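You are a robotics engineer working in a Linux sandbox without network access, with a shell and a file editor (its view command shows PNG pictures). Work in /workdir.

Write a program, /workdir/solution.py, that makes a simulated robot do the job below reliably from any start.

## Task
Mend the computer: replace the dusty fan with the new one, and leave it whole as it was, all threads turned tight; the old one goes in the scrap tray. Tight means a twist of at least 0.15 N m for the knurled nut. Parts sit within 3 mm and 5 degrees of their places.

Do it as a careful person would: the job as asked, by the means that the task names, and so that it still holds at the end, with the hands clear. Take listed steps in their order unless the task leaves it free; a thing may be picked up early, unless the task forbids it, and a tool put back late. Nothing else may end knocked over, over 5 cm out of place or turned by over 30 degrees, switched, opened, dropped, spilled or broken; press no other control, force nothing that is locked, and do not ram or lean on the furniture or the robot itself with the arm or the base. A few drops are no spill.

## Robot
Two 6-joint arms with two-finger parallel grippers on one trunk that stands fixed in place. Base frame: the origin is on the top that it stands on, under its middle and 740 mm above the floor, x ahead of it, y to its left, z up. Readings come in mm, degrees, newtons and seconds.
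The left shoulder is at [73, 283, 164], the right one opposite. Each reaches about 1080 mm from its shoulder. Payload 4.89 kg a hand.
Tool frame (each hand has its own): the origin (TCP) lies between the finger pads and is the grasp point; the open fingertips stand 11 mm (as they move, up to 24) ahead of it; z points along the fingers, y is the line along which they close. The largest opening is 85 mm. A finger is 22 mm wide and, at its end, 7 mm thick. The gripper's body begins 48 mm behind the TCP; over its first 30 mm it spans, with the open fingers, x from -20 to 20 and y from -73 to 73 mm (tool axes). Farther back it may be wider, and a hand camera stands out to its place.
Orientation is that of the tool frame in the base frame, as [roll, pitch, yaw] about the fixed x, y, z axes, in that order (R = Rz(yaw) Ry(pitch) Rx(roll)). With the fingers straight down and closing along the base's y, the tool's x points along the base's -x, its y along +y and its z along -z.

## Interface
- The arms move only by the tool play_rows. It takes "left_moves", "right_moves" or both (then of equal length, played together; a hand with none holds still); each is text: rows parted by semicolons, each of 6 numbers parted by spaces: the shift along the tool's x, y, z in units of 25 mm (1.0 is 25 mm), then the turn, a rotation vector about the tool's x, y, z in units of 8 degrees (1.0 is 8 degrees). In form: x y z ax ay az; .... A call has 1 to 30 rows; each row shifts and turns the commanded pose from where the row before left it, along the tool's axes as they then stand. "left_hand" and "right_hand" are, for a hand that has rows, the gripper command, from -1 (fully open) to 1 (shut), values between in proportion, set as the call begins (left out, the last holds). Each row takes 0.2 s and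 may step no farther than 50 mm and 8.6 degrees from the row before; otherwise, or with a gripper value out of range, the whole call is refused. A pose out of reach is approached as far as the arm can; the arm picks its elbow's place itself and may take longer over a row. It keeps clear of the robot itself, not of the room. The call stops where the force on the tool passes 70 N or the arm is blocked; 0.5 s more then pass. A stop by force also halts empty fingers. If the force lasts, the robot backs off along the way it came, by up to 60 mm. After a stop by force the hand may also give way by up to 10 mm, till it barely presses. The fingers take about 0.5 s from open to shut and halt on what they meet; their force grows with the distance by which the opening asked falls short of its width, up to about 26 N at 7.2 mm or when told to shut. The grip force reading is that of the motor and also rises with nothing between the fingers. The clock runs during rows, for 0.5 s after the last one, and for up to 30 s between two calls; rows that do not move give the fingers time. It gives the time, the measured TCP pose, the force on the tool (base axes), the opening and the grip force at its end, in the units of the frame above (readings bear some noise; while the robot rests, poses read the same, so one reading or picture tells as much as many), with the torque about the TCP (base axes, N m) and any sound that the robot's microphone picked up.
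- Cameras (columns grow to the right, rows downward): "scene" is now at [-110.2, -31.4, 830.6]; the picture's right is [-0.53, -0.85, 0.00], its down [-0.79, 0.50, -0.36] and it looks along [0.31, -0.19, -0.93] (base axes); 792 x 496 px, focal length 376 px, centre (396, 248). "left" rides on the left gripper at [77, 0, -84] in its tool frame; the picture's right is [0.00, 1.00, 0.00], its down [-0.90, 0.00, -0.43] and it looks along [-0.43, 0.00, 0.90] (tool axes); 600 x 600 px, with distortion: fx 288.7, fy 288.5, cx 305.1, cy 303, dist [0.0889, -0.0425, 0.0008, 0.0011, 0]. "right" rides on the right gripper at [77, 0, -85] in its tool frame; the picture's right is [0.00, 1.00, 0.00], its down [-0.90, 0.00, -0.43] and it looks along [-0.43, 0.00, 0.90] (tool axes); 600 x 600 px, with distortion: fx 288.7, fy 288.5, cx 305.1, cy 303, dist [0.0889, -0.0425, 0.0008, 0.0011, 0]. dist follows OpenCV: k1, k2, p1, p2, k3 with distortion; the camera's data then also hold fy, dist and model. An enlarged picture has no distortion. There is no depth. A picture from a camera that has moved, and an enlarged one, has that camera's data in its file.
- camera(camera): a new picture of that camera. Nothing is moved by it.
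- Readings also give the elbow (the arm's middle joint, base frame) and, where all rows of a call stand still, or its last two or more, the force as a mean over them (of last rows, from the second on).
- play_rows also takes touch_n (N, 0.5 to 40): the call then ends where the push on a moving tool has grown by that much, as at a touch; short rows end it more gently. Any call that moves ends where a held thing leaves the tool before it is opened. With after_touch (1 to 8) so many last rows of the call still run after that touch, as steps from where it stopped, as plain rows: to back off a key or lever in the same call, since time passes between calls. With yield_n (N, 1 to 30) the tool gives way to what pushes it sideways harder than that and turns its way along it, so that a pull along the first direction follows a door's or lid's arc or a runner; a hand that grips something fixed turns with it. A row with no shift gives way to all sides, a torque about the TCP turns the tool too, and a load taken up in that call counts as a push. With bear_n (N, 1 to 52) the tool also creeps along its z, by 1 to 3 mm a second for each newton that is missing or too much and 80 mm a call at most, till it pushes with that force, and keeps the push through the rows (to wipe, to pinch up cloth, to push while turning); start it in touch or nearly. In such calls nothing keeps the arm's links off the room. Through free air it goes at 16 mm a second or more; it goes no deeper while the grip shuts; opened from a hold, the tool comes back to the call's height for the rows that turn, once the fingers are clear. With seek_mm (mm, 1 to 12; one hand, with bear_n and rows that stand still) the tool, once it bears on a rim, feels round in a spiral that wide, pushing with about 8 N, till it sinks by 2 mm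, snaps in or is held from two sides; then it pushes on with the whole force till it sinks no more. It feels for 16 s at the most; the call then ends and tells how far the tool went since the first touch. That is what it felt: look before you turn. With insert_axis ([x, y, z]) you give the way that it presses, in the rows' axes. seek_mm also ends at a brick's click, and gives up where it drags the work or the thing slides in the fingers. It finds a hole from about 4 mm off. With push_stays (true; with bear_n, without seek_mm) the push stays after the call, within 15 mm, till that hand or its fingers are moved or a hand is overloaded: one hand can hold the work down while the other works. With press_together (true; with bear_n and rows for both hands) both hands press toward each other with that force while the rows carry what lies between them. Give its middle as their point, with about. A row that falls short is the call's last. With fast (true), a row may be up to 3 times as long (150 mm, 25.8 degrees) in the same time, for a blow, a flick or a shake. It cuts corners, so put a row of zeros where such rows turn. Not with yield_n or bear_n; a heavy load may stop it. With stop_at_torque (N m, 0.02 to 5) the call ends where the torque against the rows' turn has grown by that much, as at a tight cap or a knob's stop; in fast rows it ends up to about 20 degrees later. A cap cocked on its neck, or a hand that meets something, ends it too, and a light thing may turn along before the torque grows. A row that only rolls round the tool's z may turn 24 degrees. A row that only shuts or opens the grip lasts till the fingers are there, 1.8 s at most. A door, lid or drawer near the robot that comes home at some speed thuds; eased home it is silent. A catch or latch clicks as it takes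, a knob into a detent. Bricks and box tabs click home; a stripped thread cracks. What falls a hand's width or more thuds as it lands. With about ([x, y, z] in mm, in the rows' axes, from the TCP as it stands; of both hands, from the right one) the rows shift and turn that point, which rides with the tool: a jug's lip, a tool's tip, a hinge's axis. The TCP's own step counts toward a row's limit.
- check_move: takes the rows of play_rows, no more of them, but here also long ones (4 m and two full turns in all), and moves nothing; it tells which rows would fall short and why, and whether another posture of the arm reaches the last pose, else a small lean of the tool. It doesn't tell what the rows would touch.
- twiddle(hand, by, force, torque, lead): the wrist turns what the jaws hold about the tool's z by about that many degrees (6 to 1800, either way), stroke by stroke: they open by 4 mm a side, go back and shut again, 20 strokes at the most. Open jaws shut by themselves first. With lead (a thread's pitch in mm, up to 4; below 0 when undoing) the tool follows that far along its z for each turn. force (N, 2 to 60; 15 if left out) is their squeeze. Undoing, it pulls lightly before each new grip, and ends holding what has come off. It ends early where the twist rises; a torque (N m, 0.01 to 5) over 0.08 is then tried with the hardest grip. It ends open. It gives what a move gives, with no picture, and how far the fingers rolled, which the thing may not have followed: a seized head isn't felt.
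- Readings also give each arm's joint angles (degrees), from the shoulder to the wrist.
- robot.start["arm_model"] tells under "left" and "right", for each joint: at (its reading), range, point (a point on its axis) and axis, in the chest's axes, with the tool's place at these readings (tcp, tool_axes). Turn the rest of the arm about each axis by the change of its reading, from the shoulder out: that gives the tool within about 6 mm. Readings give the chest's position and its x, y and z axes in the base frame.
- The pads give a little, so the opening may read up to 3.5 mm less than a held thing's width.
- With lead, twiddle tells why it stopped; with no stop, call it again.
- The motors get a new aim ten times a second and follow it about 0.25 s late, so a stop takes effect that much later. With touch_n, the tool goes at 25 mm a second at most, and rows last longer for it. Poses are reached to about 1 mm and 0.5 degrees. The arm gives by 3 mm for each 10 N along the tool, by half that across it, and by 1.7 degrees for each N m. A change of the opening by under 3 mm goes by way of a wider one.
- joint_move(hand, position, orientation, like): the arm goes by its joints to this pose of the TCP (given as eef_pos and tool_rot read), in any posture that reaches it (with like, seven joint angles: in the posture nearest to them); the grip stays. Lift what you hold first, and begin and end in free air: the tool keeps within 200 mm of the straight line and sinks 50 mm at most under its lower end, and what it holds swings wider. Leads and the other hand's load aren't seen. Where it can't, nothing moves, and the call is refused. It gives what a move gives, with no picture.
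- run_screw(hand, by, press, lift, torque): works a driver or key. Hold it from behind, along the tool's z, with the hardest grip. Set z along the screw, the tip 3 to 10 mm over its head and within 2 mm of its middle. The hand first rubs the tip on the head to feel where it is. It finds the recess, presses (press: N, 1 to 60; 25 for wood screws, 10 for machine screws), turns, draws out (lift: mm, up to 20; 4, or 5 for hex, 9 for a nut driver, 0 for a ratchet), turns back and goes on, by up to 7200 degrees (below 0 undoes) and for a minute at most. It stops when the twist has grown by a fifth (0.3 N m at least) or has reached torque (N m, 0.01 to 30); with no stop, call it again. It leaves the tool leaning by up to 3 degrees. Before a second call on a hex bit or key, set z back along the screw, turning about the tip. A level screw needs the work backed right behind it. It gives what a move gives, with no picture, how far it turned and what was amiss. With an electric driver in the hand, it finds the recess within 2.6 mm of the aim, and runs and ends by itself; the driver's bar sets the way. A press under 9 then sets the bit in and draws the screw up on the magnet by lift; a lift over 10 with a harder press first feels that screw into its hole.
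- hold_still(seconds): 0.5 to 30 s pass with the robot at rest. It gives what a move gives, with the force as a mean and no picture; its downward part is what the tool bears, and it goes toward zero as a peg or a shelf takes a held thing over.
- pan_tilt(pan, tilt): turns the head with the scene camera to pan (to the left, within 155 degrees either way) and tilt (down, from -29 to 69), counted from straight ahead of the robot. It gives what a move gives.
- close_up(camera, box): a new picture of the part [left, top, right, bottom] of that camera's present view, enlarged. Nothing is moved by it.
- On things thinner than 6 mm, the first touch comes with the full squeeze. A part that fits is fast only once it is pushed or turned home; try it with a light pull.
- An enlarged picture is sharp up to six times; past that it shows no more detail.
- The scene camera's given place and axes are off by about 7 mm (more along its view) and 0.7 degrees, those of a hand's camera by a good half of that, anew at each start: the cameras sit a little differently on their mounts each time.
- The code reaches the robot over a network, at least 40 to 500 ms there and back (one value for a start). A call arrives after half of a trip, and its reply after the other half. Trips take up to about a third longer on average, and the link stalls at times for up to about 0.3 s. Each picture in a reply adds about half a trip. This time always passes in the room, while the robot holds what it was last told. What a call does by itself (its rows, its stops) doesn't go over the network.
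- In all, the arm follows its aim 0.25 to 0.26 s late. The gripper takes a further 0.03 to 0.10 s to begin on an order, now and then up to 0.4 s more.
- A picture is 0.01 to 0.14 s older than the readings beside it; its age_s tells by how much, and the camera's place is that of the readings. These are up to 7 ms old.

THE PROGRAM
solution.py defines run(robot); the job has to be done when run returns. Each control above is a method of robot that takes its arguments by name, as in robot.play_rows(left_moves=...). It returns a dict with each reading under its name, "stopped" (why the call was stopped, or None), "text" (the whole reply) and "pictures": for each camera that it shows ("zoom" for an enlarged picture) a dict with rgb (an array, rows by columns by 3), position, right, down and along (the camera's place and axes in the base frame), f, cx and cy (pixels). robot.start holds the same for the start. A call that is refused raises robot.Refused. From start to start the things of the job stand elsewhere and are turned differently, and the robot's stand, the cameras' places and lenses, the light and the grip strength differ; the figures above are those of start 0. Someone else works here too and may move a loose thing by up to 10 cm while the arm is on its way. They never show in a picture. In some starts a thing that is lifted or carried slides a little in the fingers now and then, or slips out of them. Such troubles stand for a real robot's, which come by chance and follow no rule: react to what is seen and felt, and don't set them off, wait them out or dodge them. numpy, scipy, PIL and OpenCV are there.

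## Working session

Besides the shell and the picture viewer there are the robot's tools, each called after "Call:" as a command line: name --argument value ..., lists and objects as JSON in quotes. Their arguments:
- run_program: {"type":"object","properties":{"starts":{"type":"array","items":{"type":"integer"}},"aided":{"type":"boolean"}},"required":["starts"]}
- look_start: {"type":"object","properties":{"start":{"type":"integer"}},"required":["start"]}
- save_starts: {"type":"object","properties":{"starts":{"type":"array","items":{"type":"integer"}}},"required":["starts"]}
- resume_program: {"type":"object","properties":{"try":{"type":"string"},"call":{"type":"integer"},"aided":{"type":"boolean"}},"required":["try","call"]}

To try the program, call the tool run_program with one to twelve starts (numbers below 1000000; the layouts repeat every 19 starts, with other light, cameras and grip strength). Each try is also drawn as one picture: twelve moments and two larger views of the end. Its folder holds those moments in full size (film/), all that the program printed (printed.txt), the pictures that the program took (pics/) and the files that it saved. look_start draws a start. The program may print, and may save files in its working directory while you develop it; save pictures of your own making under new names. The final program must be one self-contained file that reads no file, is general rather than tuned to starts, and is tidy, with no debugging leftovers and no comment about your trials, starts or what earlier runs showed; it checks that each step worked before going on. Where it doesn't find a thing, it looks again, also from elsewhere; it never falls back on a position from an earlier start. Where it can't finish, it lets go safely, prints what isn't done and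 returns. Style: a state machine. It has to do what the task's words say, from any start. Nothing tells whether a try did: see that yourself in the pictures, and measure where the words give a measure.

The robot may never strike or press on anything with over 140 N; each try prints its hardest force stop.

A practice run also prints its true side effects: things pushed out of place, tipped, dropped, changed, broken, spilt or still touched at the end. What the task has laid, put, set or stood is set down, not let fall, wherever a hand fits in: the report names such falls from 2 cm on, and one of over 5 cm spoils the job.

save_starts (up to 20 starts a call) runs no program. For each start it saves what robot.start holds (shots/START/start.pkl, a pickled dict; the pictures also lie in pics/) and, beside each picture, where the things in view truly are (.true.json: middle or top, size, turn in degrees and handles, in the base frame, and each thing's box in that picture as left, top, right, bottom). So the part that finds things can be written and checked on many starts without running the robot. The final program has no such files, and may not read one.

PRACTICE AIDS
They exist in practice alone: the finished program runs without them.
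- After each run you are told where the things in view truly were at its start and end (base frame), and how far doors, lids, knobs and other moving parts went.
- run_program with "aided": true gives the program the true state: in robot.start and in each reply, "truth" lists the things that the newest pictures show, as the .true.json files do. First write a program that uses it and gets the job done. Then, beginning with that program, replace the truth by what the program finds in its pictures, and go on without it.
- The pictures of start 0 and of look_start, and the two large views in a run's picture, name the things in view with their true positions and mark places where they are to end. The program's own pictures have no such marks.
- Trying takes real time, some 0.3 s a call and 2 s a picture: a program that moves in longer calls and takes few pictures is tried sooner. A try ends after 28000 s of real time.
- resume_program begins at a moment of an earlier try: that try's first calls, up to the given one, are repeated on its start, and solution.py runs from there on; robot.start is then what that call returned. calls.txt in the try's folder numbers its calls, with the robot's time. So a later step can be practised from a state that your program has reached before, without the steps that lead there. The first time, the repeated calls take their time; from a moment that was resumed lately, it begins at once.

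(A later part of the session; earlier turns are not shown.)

```bash
cd /workdir; ls; ls dev; wc -l dev/p*.py dev/hook.py; cat dev/build.sh; cat dev/t37.py; cat dev/t38.py
```

```text
dev
dev_backup1
dev_backup2
dev_backup3
pics
runs
shots
solution.py
start0
base.py
build.sh
e1.py
e10.py
e11.py
e2.py
e3.py
e4.py
e5.py
e6.py
e7.py
e8.py
e9.py
ed.py
hook.py
layouts.py
mont.py
p1_geom.py
p2_parts.py
p3_view.py
p4_search.py
p5_arm.py
p6_job.py
park.py
reach.py
stats.py
sum.sh
t0.py
t1.py
t10.py
t11.py
t12.py
t13.py
t14.py
t15.py
t16.py
t17.py
t18.py
t19.py
t2.py
t20.py
t21.py
t22.py
t23.py
t24.py
t25.py
t26.py
t27.py
t28.py
t29.py
t3.py
t30.py
t31.py
t32.py
t33.py
t34.py
t35.py
t36.py
t37.py
t38.py
t4.py
t5.py
t6.py
t7.py
t8.py
t9.py
util.py
vis.py
  121 dev/p1_geom.py
  142 dev/p2_parts.py
  142 dev/p3_view.py
  185 dev/p4_search.py
  170 dev/p5_arm.py
  789 dev/p6_job.py
   29 dev/park.py
  157 dev/hook.py
 1735 total
#!/bin/sh
cd /workdir/dev
cat p1_geom.py p2_parts.py p3_view.py p4_search.py p5_arm.py p6_job.py > ../solution.py
[ "$1" = final ] || cat ${1:-hook}.py >> ../solution.py
python3 -c "import sys; sys.path.insert(0,'/workdir'); import solution" && wc -l ../solution.py
rm -rf /workdir/__pycache__
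import os, sys; sys.path.insert(0,'/workdir/dev')
from t34 import *
from copy import copy
from scipy.optimize import minimize
th=T['nut']
NUT_BODY = np.r_[ring(12.25, -0.5), ring(12.25, -8)], np.r_[ring(7.4, -8), ring(7.4, -14)]
def blackness(view):
    bright, black = view.image.max(2), copy(view)
    doubt = np.maximum(bright / np.percentile(view.image, 95), np.ptp(view.image, axis=2) / (bright + 10))
    black.image = (view.clear * np.clip((TH - doubt) / 0.08, -1, 1)).astype(np.float32)
    return black
TH=float(os.environ.get('TH',0.34))
def black_places(blacks, around, half, count=3):
    step, heights = 2, np.arange(-30, 50, 4)
    scores = []
    for z in heights:
        plan = np.mean([b.plan(raised(around, z), half + 16, step)[0] for b in blacks], axis=0)
        scores.append((cv2.GaussianBlur(plan, (0, 0), 5 / step) - 0.7 * cv2.GaussianBlur(plan, (0, 0), 12 / step))[8:-8, 8:-8])
    best, height = np.max(scores, axis=0), heights[np.argmax(scores, axis=0)]
    for _ in range(count):
        v, u = np.unravel_index(best.argmax(), best.shape)
        yield best[v, u], around @ pose((u * step - half, v * step - half, height[v, u] + 5))
        cv2.circle(best, (int(u), int(v)), 12, -9, -1)
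def cover(blacks, where):
    total = 0
    for view in blacks:
        pixel, middle = view.pixel_mm(where[:3, 3]), view.project(place(where, (0, 0, -7)))
        half = int(18 / pixel)
        mask = np.zeros((2 * half + 1,) * 2, np.uint8)
        for body in NUT_BODY:
            cv2.fillConvexPoly(mask, cv2.convexHull((16 * (view.project(place(where, body)) - middle + half)).astype(np.int32)), 1, shift=4)
        total += (mask * cv2.getRectSubPix(view.image, mask.shape, tuple(middle.tolist()))).sum() * pixel ** 2
    return total / len(blacks) / 450
if __name__=='__main__':
  ims=[]
  for k,fs,t in allcases(sys.argv[1],True):
    L=[loadview(f) for f in fs]; vs=[v for v,_ in L]; bl=[blackness(v) for v in vs]
    P=list(black_places(bl,L[0][1]['where'],90))
    d=[np.linalg.norm(place(p,(0,0,-7))-t['centre']) for _,p in P]; i=int(np.argmin(d))
    if i or d[i]>6 or len(sys.argv)>2: print(*k[:2],t['tilt'],i,place(P[i][1],(0,0,-7))-t['centre'],['%.2f'%s for s,_ in P],flush=True)
    if len(sys.argv)>2:
        for v in bl:
            u=v.project(np.array(t['centre'],float)).round().astype(int); r=110
            im=np.pad((v.image*127+128).astype(np.uint8),r); ims.append(np.dstack([im[u[1]:u[1]+2*r,u[0]:u[0]+2*r]]*3))
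  if ims: tile(ims,8,200,'/tmp/m.png')
import os, sys; sys.path.insert(0,'/workdir/dev')
from t37 import *
up=pose((0,0,7)); down=pose((0,0,-7))
def polish(bl,w,n=120):
    at=lambda x: w@down@nudge((*x[:3],4*x[3],4*x[4],0))@up
    r=minimize(lambda x:-cover(bl,at(x)),np.zeros(5),method='Nelder-Mead',options=dict(initial_simplex=np.r_[np.zeros((1,5)),3*np.eye(5)],maxfev=n))
    return at(r.x)
out={}
for k,fs,t in list(allcases(sys.argv[3],True))[int(sys.argv[1])::int(sys.argv[2])]:
    if t['tilt']<10 and int(k[1])%3: continue
    L=[loadview(f) for f in fs]; vs=[v for v,_ in L]; bl=[blackness(v) for v in vs]; t0=time.time()
    R=[]
    for i,(s,p) in enumerate(black_places(bl,L[0][1]['where'],90)):
        if s<0.45: continue
        for j,g in enumerate([p,p@down@DOWNWARD@up]+tumbled(th,p)[::3]):
            q=polish(bl,g)
            w,sh,n=fit(vs,th.outline,q,(3,3,3,6,6,6),(2.5,1.5))
            R.append((i,s,q,cover(bl,q),fit(vs,th.outline,q,np.full(6,1e-3),(1.5,))[1],w,cover(bl,w),sh,n))
    out[k]=(t,R); print(k,'%.0fs'%(time.time()-t0),flush=True)
pickle.dump(out,open('/tmp/r%s.pkl'%sys.argv[1],'wb'))
```

```bash
cd /workdir; cat dev/p1_geom.py dev/p2_parts.py dev/p3_view.py
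```

```text
"""Replaces the computer's dusty fan with the new one.

The right arm is swung out of the way and the left one does the job: nut off, duct off, old fan
into the tray, new fan on its pins, duct on, nut on and tight. Things are found by fitting their
outlines to pictures, and every step is checked by sight or touch before the next begins.
"""
from dataclasses import dataclass
from enum import Enum
from typing import Callable

import cv2
import numpy as np
from scipy.optimize import least_squares
from scipy.spatial.transform import Rotation


# ---------------------------------------------------------------- poses (4 x 4, mm and degrees)

def pose(position=(0, 0, 0), rotation=np.eye(3)):
    t = np.eye(4)
    t[:3, :3], t[:3, 3] = rotation, position
    return t


def level(x, y, z, yaw=0.0):
    return pose((x, y, z), Rotation.from_euler('z', yaw, degrees=True).as_matrix())


def nudge(step):
    """The pose for a shift and a rotation vector, six numbers."""
    return pose(step[:3], Rotation.from_rotvec(step[3:6], degrees=True).as_matrix())


def difference(a, b):
    """The six numbers that nudge pose a to pose b."""
    t = np.linalg.inv(a) @ b
    return np.r_[t[:3, 3], Rotation.from_matrix(t[:3, :3]).as_rotvec(degrees=True)]


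def raised(t, by):
    return pose((0, 0, by)) @ t


def place(t, points):
    return np.asarray(points, float) @ t[:3, :3].T + t[:3, 3]


def unit(vectors):
    return vectors / np.linalg.norm(vectors, axis=-1, keepdims=True)


def yaw_of(t):
    return float(np.degrees(np.arctan2(t[1, 0], t[0, 0])))


def tilt_of(t):
    return float(np.degrees(np.arccos(np.clip(t[2, 2], -1, 1))))


def levelled(t):
    return level(*t[:3, 3], yaw_of(t))


def apart(a, b):
    """The level distance between two poses."""
    return float(np.hypot(*(a[:2, 3] - b[:2, 3])))


def wrap(angle, period=360.0):
    return (angle + period / 2) % period - period / 2


def corners(x, y, z):
    return np.array([(a, b, c) for a in x for b in y for c in z], float)


def outside(points, x, y, length, width):
    """The level distance of points from a rectangle; below 0 inside."""
    beyond = np.abs(points[..., :2] - (x, y)) - (length / 2, width / 2)
    return np.linalg.norm(np.maximum(beyond, 0), axis=-1) + np.minimum(beyond.max(-1), 0)


# ---------------------------------------------------------------- outlines of things

def rectangle(x, y, length, width, pitch=3.0, margin=1.0):
    """Points along a rectangle, each with its outward normal."""
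    rows = []
    for side in (-1, 1):
        for s in np.linspace(-1, 1, max(2, round(length / pitch))) * (length / 2 - margin):
            rows.append((x + s, y + side * width / 2, 0, side))
        for s in np.linspace(-1, 1, max(2, round(width / pitch))) * (width / 2 - margin):
            rows.append((x + side * length / 2, y + s, side, 0))
    return np.array(rows)


def circle(x, y, radius, count, hole=False):
    turn = (np.arange(count) + 0.5) * 2 * np.pi / count
    normal = np.c_[np.cos(turn), np.sin(turn)]
    return np.c_[(x, y) + radius * normal, -normal if hole else normal]


def edge(line, z, shade, slopes=(-99, 99)):
    """An edge at height z, as rows of: point, normal, shade, two slopes, and +1 for a view from above.
    Shade: +1 or -1 as the thing is lighter or darker than what lies beyond the edge, 0 for either.
    Slopes: how far out along the normal the camera may stand, for each mm of its height, for the edge to show."""
    one = np.ones((len(line), 1))
    return np.c_[line[:, :2], z * one, line[:, 2:], 0 * one, shade * one, one * slopes, one]


def silhouette(line, top, bottom, shade):
    """A wall shows its upper edge where it faces away, its lower one where it faces the camera."""
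    return np.vstack([edge(line, top, shade, (-99, 0)), edge(line, bottom, shade, (0, 99))])


def shifted(outline, by):
    return outline + np.r_[by, np.zeros(7)]


def underside(outline, height):
    """The outline that a thing of that height shows when turned over, in the frame of the upright thing."""
    return shifted(outline * (1, -1, -1, 1, -1, 1, 1, 1, 1, -1), (0, 0, -height))


# ---------------------------------------------------------------- the things of the job
# Each thing's frame has its origin in the middle of its top face. The computer's frame is that
# of the seated duct, with x pointing from the fan to the stud.

FAN_X, STUD_X = -27.55, 32.4


def computer_outline():
    rim_inside = rectangle(2.4, 17.9, 174.5, 144.5, 6, 2) * (1, 1, -1, -1)
    return np.vstack(
        [edge(rectangle(2.4, 17.9, 179.6, 149.6, 6, 2), -19.6, 0, (-99, 0)), edge(rim_inside, -19.6, 1),
         edge(rectangle(-32.5, 61, 67.6, 27.7, 5, 1.5), -27.15, 0, (-99, 0)),
         edge(circle(-67.2, -36.8, 9.55, 14), -28.9, 1)]
        + [edge(rectangle(44.4 + 22 * k, 78.9, 15.55, 19.8, 4, 1.5), -20.3, 1) for k in (-1, 0, 1)]
        + [edge(circle(77.2, -26.05 + 11 * k, 3.8, 8), -23.6, 1) for k in (-1, 0, 1)]
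        + [edge(rectangle(-56.5 + 16 * k, 61, 11.1, 14.1, 4, 1.5), -26.2, -1, (-99, 0.1)) for k in range(4)])


def duct_outline():
    rim = rectangle(0, 0, 112.6, 56.6, 3, 1.5)
    return np.vstack([edge(rim, 0, 1, (-99, 0)), edge(rim, 0, 0, (0.15, 99)),
                      edge(rim[rim[:, 2] < 0.5], -13.6, 1, (0.1, 99)),
                      silhouette(circle(FAN_X, 0, 21.9, 48, hole=True), 0, -2.3, 1),
                      silhouette(circle(STUD_X, 0, 3.2, 12, hole=True), 0, -2.3, 0)])


def nut_outline():
    rim, boss, hole = circle(0, 0, 12.25, 48), circle(0, 0, 7.4, 24), circle(0, 0, 2.9, 20, hole=True)
    top = [silhouette(rim, -1, -7.9, 0), edge(circle(0, 0, 11.4, 24), 0, 0, (0.15, 99)), edge(hole, 0, 1),
           edge(boss, -14, 0, (1.1, 99))]
    bottom = [silhouette(rim, -6.1, -13, 0), edge(boss, 0, 0), edge(hole, 0, 0)]
    return np.vstack(top + [underside(np.vstack(bottom), 14)])


def fan_outline(shade):
    rim = rectangle(0, 0, 50, 50, 2.5)
    frame = [silhouette(rim, 0, -15, shade), edge(rim, 0, 0, (0.12, 99)), edge(circle(0, 0, 22.9, 24, hole=True), 0, 1)]
    frame += [edge(circle(x, y, 2.2, 6, hole=True), 0, 1) for x in (-20, 20) for y in (-20, 20)]
    struts = np.r_[rectangle(0, 0, 46, 3.2, 2.5), rectangle(0, 0, 3.2, 46, 2.5)]
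    struts = struts[np.abs(np.hypot(*struts[:, :2].T) - 16) < 5.5]
    return np.vstack(frame + [edge(circle(0, 0, 8.9, 32), 0, 1), underside(np.vstack(frame + [edge(struts, 0, 1)]), 15)])


def tray_outline():
    return np.vstack([edge(rectangle(0, 0, 119.3, 98.3, 4, 12), -0.6, -1, (-99, 0)),
                      edge(rectangle(0, 0, 114, 96.2, 6, 12) * (1, 1, -1, -1), -0.5, 1, (-99, 0)),
                      edge(rectangle(0, 0, 118, 96, 12, 12), -25, -1, (0.1, 99))])


def walls(x, y, length, width, top):
    return (*((x + side * (length - 3) / 2, y, 3, width, top) for side in (-1, 1)),
            *((x, y + side * (width - 3) / 2, length, 3, top) for side in (-1, 1)))


COMPUTER_BLOCKS = (*walls(2.4, 17.9, 180, 150, -19.6), (2.4, 17.9, 180, 150, -32), (-32.5, 61, 68, 28, -26),
                   (44.4, 78.9, 60, 20, -20.3), (77.2, -26, 8, 30, -23.6), (FAN_X, 0, 54, 54, -18),
                   (FAN_X, 0, 44, 44, -8), (STUD_X, 0, 46, 52, -5), (STUD_X, 0, 6, 6, 11))


def ring(radius, z=0.0):
    return edge(circle(0, 0, radius, 24), z, 0)[:, :3]


def tint(view, where, points):
    """The colour at points of a thing, as parts of red, green and blue that add up to 1."""
    colour = view.colour(place(where, points)) + 10
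    return colour / colour.sum()


def looks_like_duct(view, where):
    return np.ptp(tint(view, where, corners((2, 10, 50), (-22, -12, 12, 22), (0,)))) < 0.12


def looks_like_nut(view, where):
    rgb, clear = view.sample(place(where, np.r_[ring(5.5, -2), ring(9, -2)])[None])
    dark, light = np.percentile(rgb[clear].mean(1), (15, 85)) if clear.any() else (0, 255)
    return light < 2.2 * dark + 40 and np.ptp(tint(view, where, ring(8, -2))) < 0.2


def hub_blueness(view, where):
    """How blue a fan's hub looks, and whether that is the side with the label."""
    labelled = place(np.linalg.inv(where), view.camera[:3, 3])[2] > 0
    red, _, blue = tint(view, where, ring(6, 0 if labelled else -15))
    return blue - red, labelled


def looks_like_new_fan(view, where):
    blueness, labelled = hub_blueness(view, where)
    return blueness > 0.08 if labelled else -0.06 < blueness < 0.08


def looks_like_dusty_fan(view, where):
    return hub_blueness(view, where)[0] < 0.08


def looks_like_tray(view, where):
    red, green, blue = tint(view, where, edge(rectangle(0, 0, 112, 92, 6, 12), -2, 0)[:, :3])
    return red > max(green, blue) + 0.05


def looks_like_computer(view, where):
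    red, green, _ = tint(view, where, corners(range(-60, 70, 8), (-44, -38, 36, 42), (-32,)))
    return green > red - 0.04


@dataclass(eq=False)
class Thing:
    name: str
    outline: np.ndarray
    looks_right: Callable
    size: tuple                 # length, width and height
    period: float               # the turn after which its outline repeats; 0 for a round thing
    middle: tuple = (0, 0, 0)   # of the top of its box, in its frame
    stands: float = 0           # the height of its frame over the table, if it is never lifted
    grip_height: float = 0      # of the TCP over its top
    open_gap: float = 0         # of the fingers as they come down round it
    seat: np.ndarray = None     # its pose in the computer's frame
    entry: float = 0            # how far over its seat it can first touch
    blocks: tuple = ()          # its solid parts: x, y, length, width and top; its box if none are given
    least_share: float = 0.62   # of its outline that has to lie on edges for it to count as seen
    rolls: int = 180            # how far it may turn over as it falls
    seated: bool = False
    fallen: bool = False        # whether it may lean or lie on something
    where: np.ndarray = None    # its pose when last seen

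    def box(self, where, margin=0.0):
        length, width, height = self.size
        return place(where, self.middle + corners(np.array((-1, 1)) * (length / 2 + margin),
                                                  np.array((-1, 1)) * (width / 2 + margin), (-height, 0)))

    def distance(self, points):
        """The level distance of points from its box; below 0 inside."""
        return outside(place(np.linalg.inv(self.where), points), *self.middle[:2], *self.size[:2])

    def clearance(self, where, points, margin, slope):
        """How far points stay over slopes that fall away from a margin round its solid parts."""
        to_level = np.linalg.inv(levelled(where))
        local, box = place(to_level, points), self.box(to_level @ where)
        return min((local[:, 2] - top + slope * np.maximum(outside(local, *block) - margin, 0)).min()
                   for *block, top in self.blocks or [(*box.mean(0)[:2], *np.ptp(box, axis=0)[:2], box[:, 2].max())])


# ---------------------------------------------------------------- pictures

def camera_pose(picture):
    axes = np.column_stack([picture['right'], picture['down'], picture['along']])
    return pose(picture['position'], Rotation.from_matrix(axes).as_matrix())


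class View:
    """A picture with the pose of its camera and, for a hand's camera, that of the hand."""

    def __init__(self, picture, tool=None, mount=None):
        self.picture, self.tool = picture, tool
        self.camera = camera_pose(picture) if tool is None else tool @ mount
        self.image = cv2.GaussianBlur(picture['rgb'].astype(np.float32), (0, 0), 0.8)
        self.clear = np.ones(self.image.shape[:2], np.uint8)

    def project(self, points, camera=None):
        camera = self.camera if camera is None else camera
        local = (np.asarray(points, float) - camera[:3, 3]) @ camera[:3, :3]
        depth = np.maximum(local[..., 2], 1.0)
        x, y = np.clip(local[..., 0] / depth, -1.4, 1.4), np.clip(local[..., 1] / depth, -1.4, 1.4)
        pic = self.picture
        if pic.get('dist') is not None:
            k1, k2, p1, p2, k3 = pic['dist']
            r2 = np.minimum(x * x + y * y, 2.2)
            gain = 1 + r2 * (k1 + r2 * (k2 + r2 * k3))
            x, y = (x * gain + 2 * p1 * x * y + p2 * (r2 + 2 * x * x),
                    y * gain + 2 * p2 * x * y + p1 * (r2 + 2 * y * y))
        return np.stack([pic['cx'] - 0.5 + pic['f'] * x, pic['cy'] - 0.5 + pic.get('fy', pic['f']) * y], -1)

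    def pixel_mm(self, point):
        """The width of a pixel at that point."""
        return float(np.linalg.norm(point - self.camera[:3, 3]) / self.picture['f'])

    def hide(self, points):
        """Leaves out the part of the picture that the body with these corners covers."""
        hull = cv2.convexHull(self.project(points).round().astype(np.int32))
        cv2.fillConvexPoly(self.clear, hull, 0)

    def sample(self, points):
        """Colours at a two-dimensional array of points, and which of them are in plain view."""
        if not len(points):
            return np.zeros(points.shape, np.float32), np.zeros(points.shape[:2], bool)
        at = self.project(points).astype(np.float32)
        return (cv2.remap(self.image, at, None, cv2.INTER_LINEAR, borderMode=cv2.BORDER_REPLICATE),
                cv2.remap(self.clear, at, None, cv2.INTER_NEAREST) > 0)

    def colour(self, points):
        """The median colour of those points that are in view."""
        rgb, clear = self.sample(points[None])
        return np.median(rgb[clear], axis=0) if clear.any() else np.full(3, np.nan)

    def plan(self, frame, half, step):
        """The frame's xy plane as seen from straight above: columns along x, rows along y."""
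        count = np.round(np.broadcast_to(half, 2) / step).astype(int)
        x, y = np.meshgrid(*(np.arange(-n, n + 1) * step for n in count))
        return self.sample(place(frame, np.stack([x, y, 0 * x], -1)))


def showing(outline, where, view):
    """Those points of an outline whose edges face the camera in the right way."""
    toward = place(np.linalg.inv(where), view.camera[:3, 3]) - outline[:, :3]
    height = toward[:, 2] * outline[:, 9]
    slope = (toward * outline[:, 3:6]).sum(1) / np.maximum(height, 1)
    return outline[(height > 0) & (slope > outline[:, 7]) & (slope <= outline[:, 8])]


def seen_edges(outline, where, view):
    """The points that show, with their places, their edges' directions, and their normals square to the line of sight."""
    points = showing(outline, where, view)
    at, along = place(where, points[:, :3]), np.cross(points[:, 3:6], (0, 0, 1)) @ where[:3, :3].T * points[:, 9:]
    normal = np.cross(unit(view.camera[:3, 3] - at), along)
    broadside = np.linalg.norm(normal, axis=1) > 0.35
    return points[broadside], at[broadside], along[broadside], unit(normal[broadside])


class Matches:
    """The edges that a picture shows within reach (mm) of an outline's points."""

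    def __init__(self, view, outline, where, reach):
        points, at, along, normal = seen_edges(outline, where, view)
        pixel = view.pixel_mm(where[:3, 3])
        step = max(0.5 * pixel, reach / 20)
        count = max(4, int(np.ceil(reach / step)))
        across = np.arange(-count - 1, count + 2) * step
        line = at[:, None] + across[:, None] * normal[:, None]
        samples = [view.sample(line + shift * along[:, None]) for shift in (-0.4, 0, 0.4)]
        rgb = np.mean([colours for colours, _ in samples], axis=0)
        clear = samples[1][1][:, count - 3:count + 6].all(1)

        fall = (rgb[:, :-2] - rgb[:, 2:]) * pixel / step
        shade = points[:, 6:7]
        strength = np.where(shade == 0, np.sqrt((fall ** 2).mean(2)), shade * fall.mean(2))
        contrast = strength / (rgb[:, 1:-1].mean(2) + 25)
        peak = (strength[:, 1:-1] >= strength[:, :-2]) & (strength[:, 1:-1] > strength[:, 2:])
        merit = (peak & samples[1][1][:, 2:-2]) * np.sqrt(np.maximum(contrast[:, 1:-1], 0))
        best = (merit * np.exp(-(across[2:-2] / (count * step)) ** 2)).argmax(1)
        row = np.arange(len(points))
        found = clear & (merit[row, best] > np.sqrt(LEAST_CONTRAST))
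        a, b, c = (strength[row, best + k] for k in range(3))
        offset = across[best + 2] + step * 0.5 * (a - c) / np.minimum(a - 2 * b + c, -1e-6)

        self.view, self.in_view, self.pixel = view, int(clear.sum()), pixel
        on_edge = (at + offset[:, None] * normal)[found]
        self.points, self.seen = points[found], view.project(on_edge)
        self.across = pixel * unit(view.project(on_edge + along[found]) - self.seen)[:, ::-1] * (1, -1)

    def misses(self, where, camera=None):
        """How far (mm) each point lies off its edge with the thing at that pose."""
        at = self.view.project(place(where, self.points[:, :3]), camera)
        return ((at - self.seen) * self.across).sum(1)


LEAST_CONTRAST = 0.035


def softened(misses, scale):
    """Residuals whose squares grow only slowly past the scale, so that stray edges count little."""
    return np.sign(misses) * np.sqrt(np.log1p((misses / scale) ** 2))


def fit(views, outline, guess, spread, reaches=(3.0, 1.5, 0.8)):
    """Moves an outline onto the edges in pictures; spread is the guess's doubt on each of six axes.
    Gives the pose, the share of the points in view that lie on an edge, and their number."""
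    step, spread = np.zeros(6), np.asarray(spread, float)

    def misses(step):
        where = guess @ nudge(step)
        return np.concatenate([m.misses(where) for m in matches])

    for reach in reaches:
        matches = [Matches(view, outline, guess @ nudge(step), reach) for view in views]
        in_view, pixel = sum(m.in_view for m in matches), max(m.pixel for m in matches)
        if sum(len(m.points) for m in matches) < 8:
            return guess, 0.0, in_view
        scale = max(reach / 4, 0.5 * pixel)
        step = least_squares(lambda s: np.r_[softened(misses(s), scale), s / spread], step,
                             method='lm', max_nfev=80).x
    slack = max(0.45 if len(views) == 1 else 0.8, 0.7 * pixel)
    return guess @ nudge(step), (np.abs(misses(step)) < slack).sum() / in_view, in_view
```

```bash
cd /workdir; cat dev/p4_search.py dev/p5_arm.py
```

```text
def edge_fields(view, frame, half, step):
    """Over a plane: the direction in which it gets lighter, and the doubled direction of its edges."""
    fine = int(np.clip(np.ceil(step / view.pixel_mm(frame[:3, 3]) / 1.5), 1, 4))
    rgb, clear = view.plan(frame, half, step / fine)
    rgb = np.log(cv2.blur(rgb, (fine | 1, fine | 1))[::fine, ::fine] + 20)
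    clear = cv2.erode(clear[::fine, ::fine].astype(np.uint8), np.ones((3, 3), np.uint8))
    gx, gy = cv2.Sobel(rgb, cv2.CV_32F, 1, 0, scale=1 / 8), cv2.Sobel(rgb, cv2.CV_32F, 0, 1, scale=1 / 8)
    lx, ly = gx.mean(2), gy.mean(2)
    light = clear / (np.hypot(lx, ly) + 0.05)
    either = clear / ((gx ** 2 + gy ** 2).mean(2) + 0.05 ** 2)
    fields = lx * light, ly * light, (gx ** 2 - gy ** 2).mean(2) * either, 2 * (gx * gy).mean(2) * either
    return [cv2.GaussianBlur(field, (0, 0), 0.5) for field in fields]


def sweep(view, outline, around, half, turn, step, count=4):
    """Where an outline matches the picture best, as scores with poses: in the xy plane of a pose,
    within half (mm) of it and turn (degrees) to either side."""
    radius = np.hypot(outline[:, 0], outline[:, 1]).max()
    cells, margin = int(np.ceil(half / step)), int(np.ceil(radius / step)) + 1
    size, fields = 2 * cells + 1, {}
    best, best_yaw = np.full((size, size), -1, np.float32), np.zeros((size, size))
    stride = max(1, round(len(outline) / 220))
    steps = int(np.ceil(np.radians(turn) * radius / (1.6 * step)))
    for yaw in np.linspace(-turn, turn, 2 * steps + 1):
        spin = level(0, 0, 0, yaw)
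        points = showing(outline[::stride], around @ spin, view)
        (nx, ny, _), shade = place(spin, points[:, 3:6]).T, points[:, 6]
        doubled = np.c_[nx * nx - ny * ny, 2 * nx * ny]
        doubled -= doubled[shade == 0].sum(0) / max(1, (shade == 0).sum())    # so that stripes match nothing
        weights = np.where(shade[:, None], -shade[:, None] * np.c_[nx, ny], doubled)
        score = np.zeros((size, size), np.float32)
        for at, (wa, wb), first in zip(place(spin, points[:, :3]).tolist(), weights.tolist(), 2 * (shade == 0)):
            height = 3 * round(at[2] / 3)
            if height not in fields:
                fields[height] = edge_fields(view, around @ pose((0, 0, height)), (cells + margin) * step, step)
            u, v = margin + round(at[0] / step), margin + round(at[1] / step)
            a, b = (field[v:v + size, u:u + size] for field in fields[height][first:first + 2])
            score += cv2.addWeighted(a, wa, b, wb, 0)
        score /= max(1, len(points))
        best_yaw[score > best] = yaw
        best = np.maximum(best, score)
    found = []
    for _ in range(count):
        v, u = np.unravel_index(best.argmax(), best.shape)
        if best[v, u] < 0.1:
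            break
        found.append((best[v, u], around @ level((u - cells) * step, (v - cells) * step, 0, best_yaw[v, u])))
        cv2.circle(best, (int(u), int(v)), int(np.ceil(8 / step)), -1, -1)
    return found


# How far a guess may be off: along and about a thing's x, y and z.
STANDING = (4, 4, 0.3, 0.03, 0.03, 4)
LYING = (4, 4, 4, 0.03, 0.03, 4)
HELD = (3, 0.3, 2, 0.2, 3, 0.7)
FREE = (6, 6, 6, 3, 3, 4)
FALLEN = (8, 8, 10, 8, 8, 8)


def track(view, thing, guess, spread, reaches=(3.0, 1.5, 0.8)):
    """The pose of a thing that lies close to a guess, or None if it isn't there."""
    where, share, in_view = max((fit([view], thing.outline, guess, spread, steps) for steps in (reaches, reaches[-2:])),
                                key=lambda result: result[1])
    enough = in_view > 0.25 * len(showing(thing.outline, where, view))
    return where if enough and share > thing.least_share and thing.looks_right(view, where) else None


def detect(view, thing, around, half, spread, turn=180.0):
    """The pose of a thing that lies within half (mm) of a pose, or None if it isn't there."""
    step = float(np.clip(thing.size[0] / 50, 1.2, 2.5) * np.clip(half / 200, 1, 1.3))
    step = max(step, 0.8 * view.pixel_mm(around[:3, 3]))
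    for _, guess in sweep(view, thing.outline, around, half, min(turn, thing.period / 2), step):
        where = track(view, thing, guess, spread, (2 * step + 1, 3.0, 1.5, 0.8))
        if where is not None:
            return where
    return None


def facing(view, point):
    """A frame at that point whose z points at the camera."""
    z = unit(view.camera[:3, 3] - point)
    y = unit(np.cross(z, view.camera[:3, 0]))
    return pose(point, np.column_stack([np.cross(y, z), y, z]))


def attitudes(thing):
    """Poses of a thing round its middle that turn each side of it that may lie uppermost toward z."""
    for polar in range(0, thing.rolls + 1, 18):
        count = max(1, round(thing.period * np.sin(np.radians(polar)) / 22))
        for azimuth in np.arange(count) * thing.period / count:
            yield nudge((0, 0, 0, 0, polar, 0)) @ level(0, 0, thing.size[2] / 2, azimuth)


def flattened(outline, screen, attitude, view):
    """An outline as the camera sees it, drawn on a screen that faces the camera."""
    points, at, _, normal = seen_edges(outline, screen @ attitude, view)
    at, distance = place(np.linalg.inv(screen), at), np.linalg.norm(view.camera[:3, 3] - screen[:3, 3])
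    line = np.c_[at[:, :2] * distance / (distance - at[:, 2:]), unit(normal @ screen[:3, :2])]
    return edge(line, 0, points[:, 6:7])


def guesses_anyhow(view, thing, around, half):
    """The likeliest poses of a thing that may lie any way up, within half (mm) of a pose and about its height."""
    step, eye, hits = float(np.clip(thing.size[0] / 36, 1.2, 3)), view.camera[:3, 3], []
    for nearer in (-25, 0, 25):
        screen = facing(view, around[:3, 3]) @ pose((0, 0, nearer))
        for attitude in attitudes(thing):
            flat = flattened(thing.outline, screen, attitude, view)
            for score, hit in sweep(view, flat[::len(flat) // 90 + 1], screen, half, 180, step):
                spin = level(0, 0, 0, yaw_of(np.linalg.inv(screen) @ hit))
                hits.append((score, unit(hit[:3, 3] - eye), facing(view, hit[:3, 3]) @ spin @ attitude))
    chosen = []
    for _, ray, guess in sorted(hits, key=lambda hit: -hit[0]):
        crowd = [other for at, other in chosen if np.linalg.norm(ray - at) * np.linalg.norm(guess[:3, 3] - eye) < 15]
        alike = sum(guess[:3, 2] @ other[:3, 2] > 0.98 for other in crowd)
        if len(chosen) < 36 and len(crowd) < 14 and alike < 2 and thing.looks_right(view, guess):
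            chosen.append((ray, guess))
    return [guess for _, guess in chosen]


def tumbled(thing, where):
    """A thing's pose, tipped round its middle by all angles and to all sides."""
    up = pose((0, 0, thing.size[2] / 2))
    return [where @ np.linalg.inv(up) @ nudge((0, 0, 0, *angle * axis, 0)) @ up for angle in range(20, 180, 22)
            for axis in circle(0, 0, 1, round(16 * np.sin(np.radians(angle))))[:, 2:]]


def detect_fallen(views, thing, around, half, has_room):
    """From pictures taken from several sides: the pose of a thing that may lie any way up, or None."""
    def fitted(seen_in, guesses, reaches):
        for guess in guesses:
            where, share, in_view = fit(seen_in, thing.outline, guess, FALLEN, reaches)
            if any(thing.looks_right(view, where) for view in views) and (len(seen_in) == 1 or has_room(where)):
                yield share * min(1, in_view / 60) ** 0.5, where

    def ranked(results):
        return sorted(results, key=lambda result: -result[0])

    results, places = [(0, around)], []
    for view in views:
        singles = ranked(fitted([view], guesses_anyhow(view, thing, around, half), (4.0, 2.0, 0.8)))[:6]
        results = ranked([*results, *fitted(views, [where for _, where in singles], (6.0, 3.0, 1.5))])
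        if results[0][0] > 0.88:
            return results[0][1]
    for merit, where in results:
        if merit > 0.5 and len(places) < 3 and all(apart(where, other) > thing.size[0] for other in places):
            places.append(where)
            results = ranked([*results, *fitted(views, tumbled(thing, where), (6.0, 3.0, 1.5))])
    return results[0][1] if results[0][0] > 0.72 else None


LABEL_STROKES = ([(-4.3, 0.9), (-3.4, 1.4), (-3.4, -1.4)], [(-4.3, -1.4), (-2.6, -1.4)],
                 [(-2.0, 0.8), (-1.6, 1.35), (-0.8, 1.35), (-0.4, 0.7), (-2.0, -1.4), (-0.3, -1.4)],
                 [(1.9, 1.5), (3.1, -1.5), (4.3, 1.5)])


def read_label(view, where):
    """A fan's pose, turned by the quarter turns that make its '12 V' read along its x."""
    drawn = np.zeros((101, 101), np.uint8)
    cv2.polylines(drawn, [np.round(np.array(line) * 10 + 50).astype(np.int32) for line in LABEL_STROKES],
                  False, 255, 5)
    drawn = cv2.GaussianBlur(drawn.astype(np.float32), (0, 0), 2.5)

    def likeness(candidate):
        seen = view.plan(candidate, 5.6, 0.1)[0].min(2)
        return cv2.matchTemplate(seen, drawn, cv2.TM_CCOEFF_NORMED).max()

    return max((where @ level(0, 0, 0, turn) for turn in (0, 90, 180, 270)), key=likeness)


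def solve_mount(sightings, mount, where):
    """From edges of one thing in several pictures: the camera's pose on the hand, and the thing's pose."""
    doubt = np.array((4, 4, 4, 0.5, 0.5, 0.5, 30, 30, 8, 0.2, 0.2, 10))

    def residuals(x, scale):
        thing, camera = where @ nudge(x[6:]), mount @ nudge(x[:6])
        misses = np.concatenate([m.misses(thing, m.view.tool @ camera) for m in sightings])
        return np.r_[softened(misses, scale) * max(scale, 1), x / doubt]

    x = np.zeros(12)
    for scale in (4, 0.3):
        x = least_squares(residuals, x, args=(scale,), method='lm').x
    return mount @ nudge(x[:6]), where @ nudge(x[6:])


# ---------------------------------------------------------------- the arms

class Setback(Exception):
    """A step hasn't worked; its state may be begun again."""


DOWNWARD = pose(rotation=np.diag([1.0, -1.0, -1.0]))
WRIST_OFFSET = 134.0    # of the TCP from the plane in which the arm folds
HAND_LENGTH = 242.0     # from the TCP to the middle of the wrist
WRIST_LENGTH = 100.0    # from there to the axis at the end of the forearm
WRIST_RANGE = 168.0
ROWS_TO_STOP = 4        # that are still played once a load has slipped out
# Points on the hand behind its fingers, in the tool's frame: knuckles, body and camera.
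HAND = np.r_[corners((-20, 0, 20), np.linspace(-75, 75, 9), (-48,)),
             corners((-40, 0, 40), range(-40, 41, 20), (-78, -100, -125, -150)),
             corners((60, 80, 100), (-25, 0, 25), (-70,))]


def hand_at(x, y, z, yaw, pitch=0.0):
    return level(x, y, z, yaw) @ DOWNWARD @ nudge((0, 0, 0, 0, pitch, 0))


def fingertips(gap):
    """How far the fingertips stand ahead of the TCP."""
    return float(np.interp(gap, (25, 50, 57, 65, 85), (24, 21, 19.8, 17.8, 11)))


def finger_ends(gap):
    return corners((-11, 0, 11), (-gap / 2 - 9, gap / 2 + 9), (fingertips(gap),))


def pitch_in(tool, where):
    """How far a thing leans, about the line along which the fingers close, from standing square to the hand."""
    x, _, z = tool[:3, :3].T @ where[:3, 2]
    return float(np.degrees(np.arctan2(-x, -z)))


class Arm:
    def __init__(self, robot, side):
        self.robot, self.side = robot, side
        self.base = np.array(robot.start['arm_model'][side]['point'][0][:2])
        self.load = self.held = self.width = None   # the thing in the fingers, its pose there, and their gap on it
        self.read(robot.start)
        self.aim = self.pose

    def read(self, reply):
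        turn = Rotation.from_euler('xyz', reply[self.side + '_tool_rot'], degrees=True)
        self.pose = pose(reply[self.side + '_eef_pos'], turn.as_matrix())
        self.gap, self.force = reply[self.side + '_finger_gap'], np.array(reply[self.side + '_ft_force'])

    def heading(self, tool):
        """The way the arm points with its hand straight down at that place."""
        x, y = tool[:2, 3] - self.base
        aside = np.arcsin(min(1.0, WRIST_OFFSET / np.hypot(x, y)))
        return float(np.degrees(np.arctan2(y, x) + (aside if self.side == 'left' else -aside)))

    def links(self, tool):
        """Where the wrist and the end of the forearm are with the hand at that pose."""
        wrist = tool @ pose((0, 0, -HAND_LENGTH))
        aside = level(0, 0, 0, self.heading(wrist))[:3, 1]
        return wrist, pose(wrist[:3, 3] + WRIST_OFFSET * aside + WRIST_LENGTH * unit(np.cross(aside, tool[:3, 2])))

    def yaw_for(self, tool, wrist):
        """The hand's yaw at that place with the last joint at that angle."""
        return wrist + 180 + self.heading(tool)

    def wrist(self, tool):
        upright = tool @ DOWNWARD
        yaw = np.degrees(np.arctan2(upright[1, 0] - upright[0, 1], upright[0, 0] + upright[1, 1]))
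        return wrap(yaw - self.yaw_for(tool, 0))

    def between(self, start, goal, pace, turn=8.0):
        """Poses in steps to the goal, turning the way round that keeps the last joint in its range."""
        ends = []
        for tool in (start, goal):
            yaw = self.yaw_for(tool, self.wrist(tool))
            lean = difference(np.eye(4), tool @ np.linalg.inv(hand_at(0, 0, 0, yaw)))
            ends.append(np.r_[lean, yaw])
        change = ends[1] - ends[0]
        turn /= 1 + max(np.linalg.norm(end[3:6]) for end in ends) / 150
        count = int(np.ceil(max(np.linalg.norm(change[:3]) / pace, np.linalg.norm(change[3:]) / turn, 1)))
        steps = (ends[0] + change * k / count for k in range(1, count + 1))
        return [nudge(step) @ hand_at(0, 0, 0, step[6]) for step in steps]

    def rows(self, poses):
        return [difference(a, b) / (25, 25, 25, 8, 8, 8) for a, b in zip([self.aim] + poses, poses)]

    def moves(self, rows):
        return {self.side + '_moves': '; '.join(' '.join(f'{value:.5f}' for value in row) for row in rows)}

    def reaches(self, *goals):
        poses = [self.aim]
        for goal in goals:
            poses += self.between(poses[-1], goal, 150, 45)
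        if abs(self.wrist(goals[-1])) > WRIST_RANGE or len(poses) > 30:
            return False
        return 'fall short' not in self.robot.check_move(**self.moves(self.rows(poses[1:])))['text']

    def follow(self, poses, gap=None, **options):
        """Plays poses as rows. False if the touch, twist or seating asked for has ended them early."""
        if gap is not None:
            options[self.side + '_hand'] = float(np.clip(1 - 2 * gap / 85, -1, 1))
        path = [self.aim]
        for first in range(0, len(poses), 30):
            rows = self.rows(poses[first:first + 30])
            path += poses[first:first + 30]
            reply = self.robot.play_rows(**self.moves(rows), **options)
            self.read(reply)
            why, short = reply['stopped'] or '', 'out of reach' in reply['text']
            self.aim = self.pose if why or short or 'bear_n' in options else path[-1]
            if self.load and ('left the tool' in why or self.gap < 0.7 * self.width):
                part, self.load = self.load, None
                stop = np.argmin([np.linalg.norm(tool[:3, 3] - self.pose[:3, 3]) for tool in path])
                part.where, part.fallen = path[max(0, stop - ROWS_TO_STOP * bool(why))] @ self.held, True
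                raise Setback(f'the {part.name} has slipped out of the fingers')
            if short:
                raise Setback('a pose is out of reach')
            if why and 'asked' not in why and 'seek_mm' not in options:
                raise Setback(why)
            if why:
                return False
        return True

    def move(self, goal, pace=35.0, gap=None, **options):
        poses = self.between(self.aim, goal, pace)
        return self.follow(poses + poses[-1:], gap, **options)

    def settle(self, goal):
        """Takes up the millimetre or so by which a pose is missed, unless the hand meets something."""
        for _ in range(6):
            error = difference(self.pose, goal)
            error[3:] *= np.abs(error[3:]) > 0.6
            there = np.hypot(*error[:2]) < 0.55 and abs(error[2]) < 1 and not error[3:].any()
            if there or np.linalg.norm(self.force) > 3.5:
                return
            self.move(self.aim @ nudge(error * (1 if np.linalg.norm(error) > 3 else 0.6)), 6)

    def feel(self, shift, touch=5.0, pace=2.0):
        """Goes straight by a shift, or up or down by a number, till two touches in a row stop it.
        Gives the distance not gone."""
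        shift = np.array((0, 0, shift) if np.isscalar(shift) else shift)
        goal, end = pose(shift) @ self.aim, self.pose[:3, 3] + shift
        way = shift / max(np.linalg.norm(shift), 1e-6)
        for _ in range(5):
            before, backing_off = self.pose[:3, 3], self.force @ way > 1.5
            if self.follow(self.between(self.aim, goal, pace), touch_n=touch):
                return 0.0
            if np.linalg.norm(self.pose[:3, 3] - before) < 1 and not backing_off:
                break
        return float((end - self.pose[:3, 3]) @ way)

    def seek(self):
        """Feels round for the hole that the load has missed, and pushes it in."""
        self.follow([self.aim] * 3, bear_n=8, seek_mm=4, insert_axis=(-self.aim[2, :3]).round(4).tolist())

    def roll(self, angle, pace=23.5, **options):
        """Turns about the fingers' axis, clockwise from above for angles over 0."""
        count = max(1, int(np.ceil(abs(angle) / pace)))
        return self.follow([self.aim @ level(0, 0, 0, angle * k / count) for k in range(1, count + 1)], **options)

    def grip(self, gap):
        self.follow([self.aim] * 3, gap)

    def release(self, gap):
        part, self.load = self.load, None
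        part.where = self.pose @ self.held
        part.fallen = tilt_of(part.where) > 6
        self.grip(gap)
```

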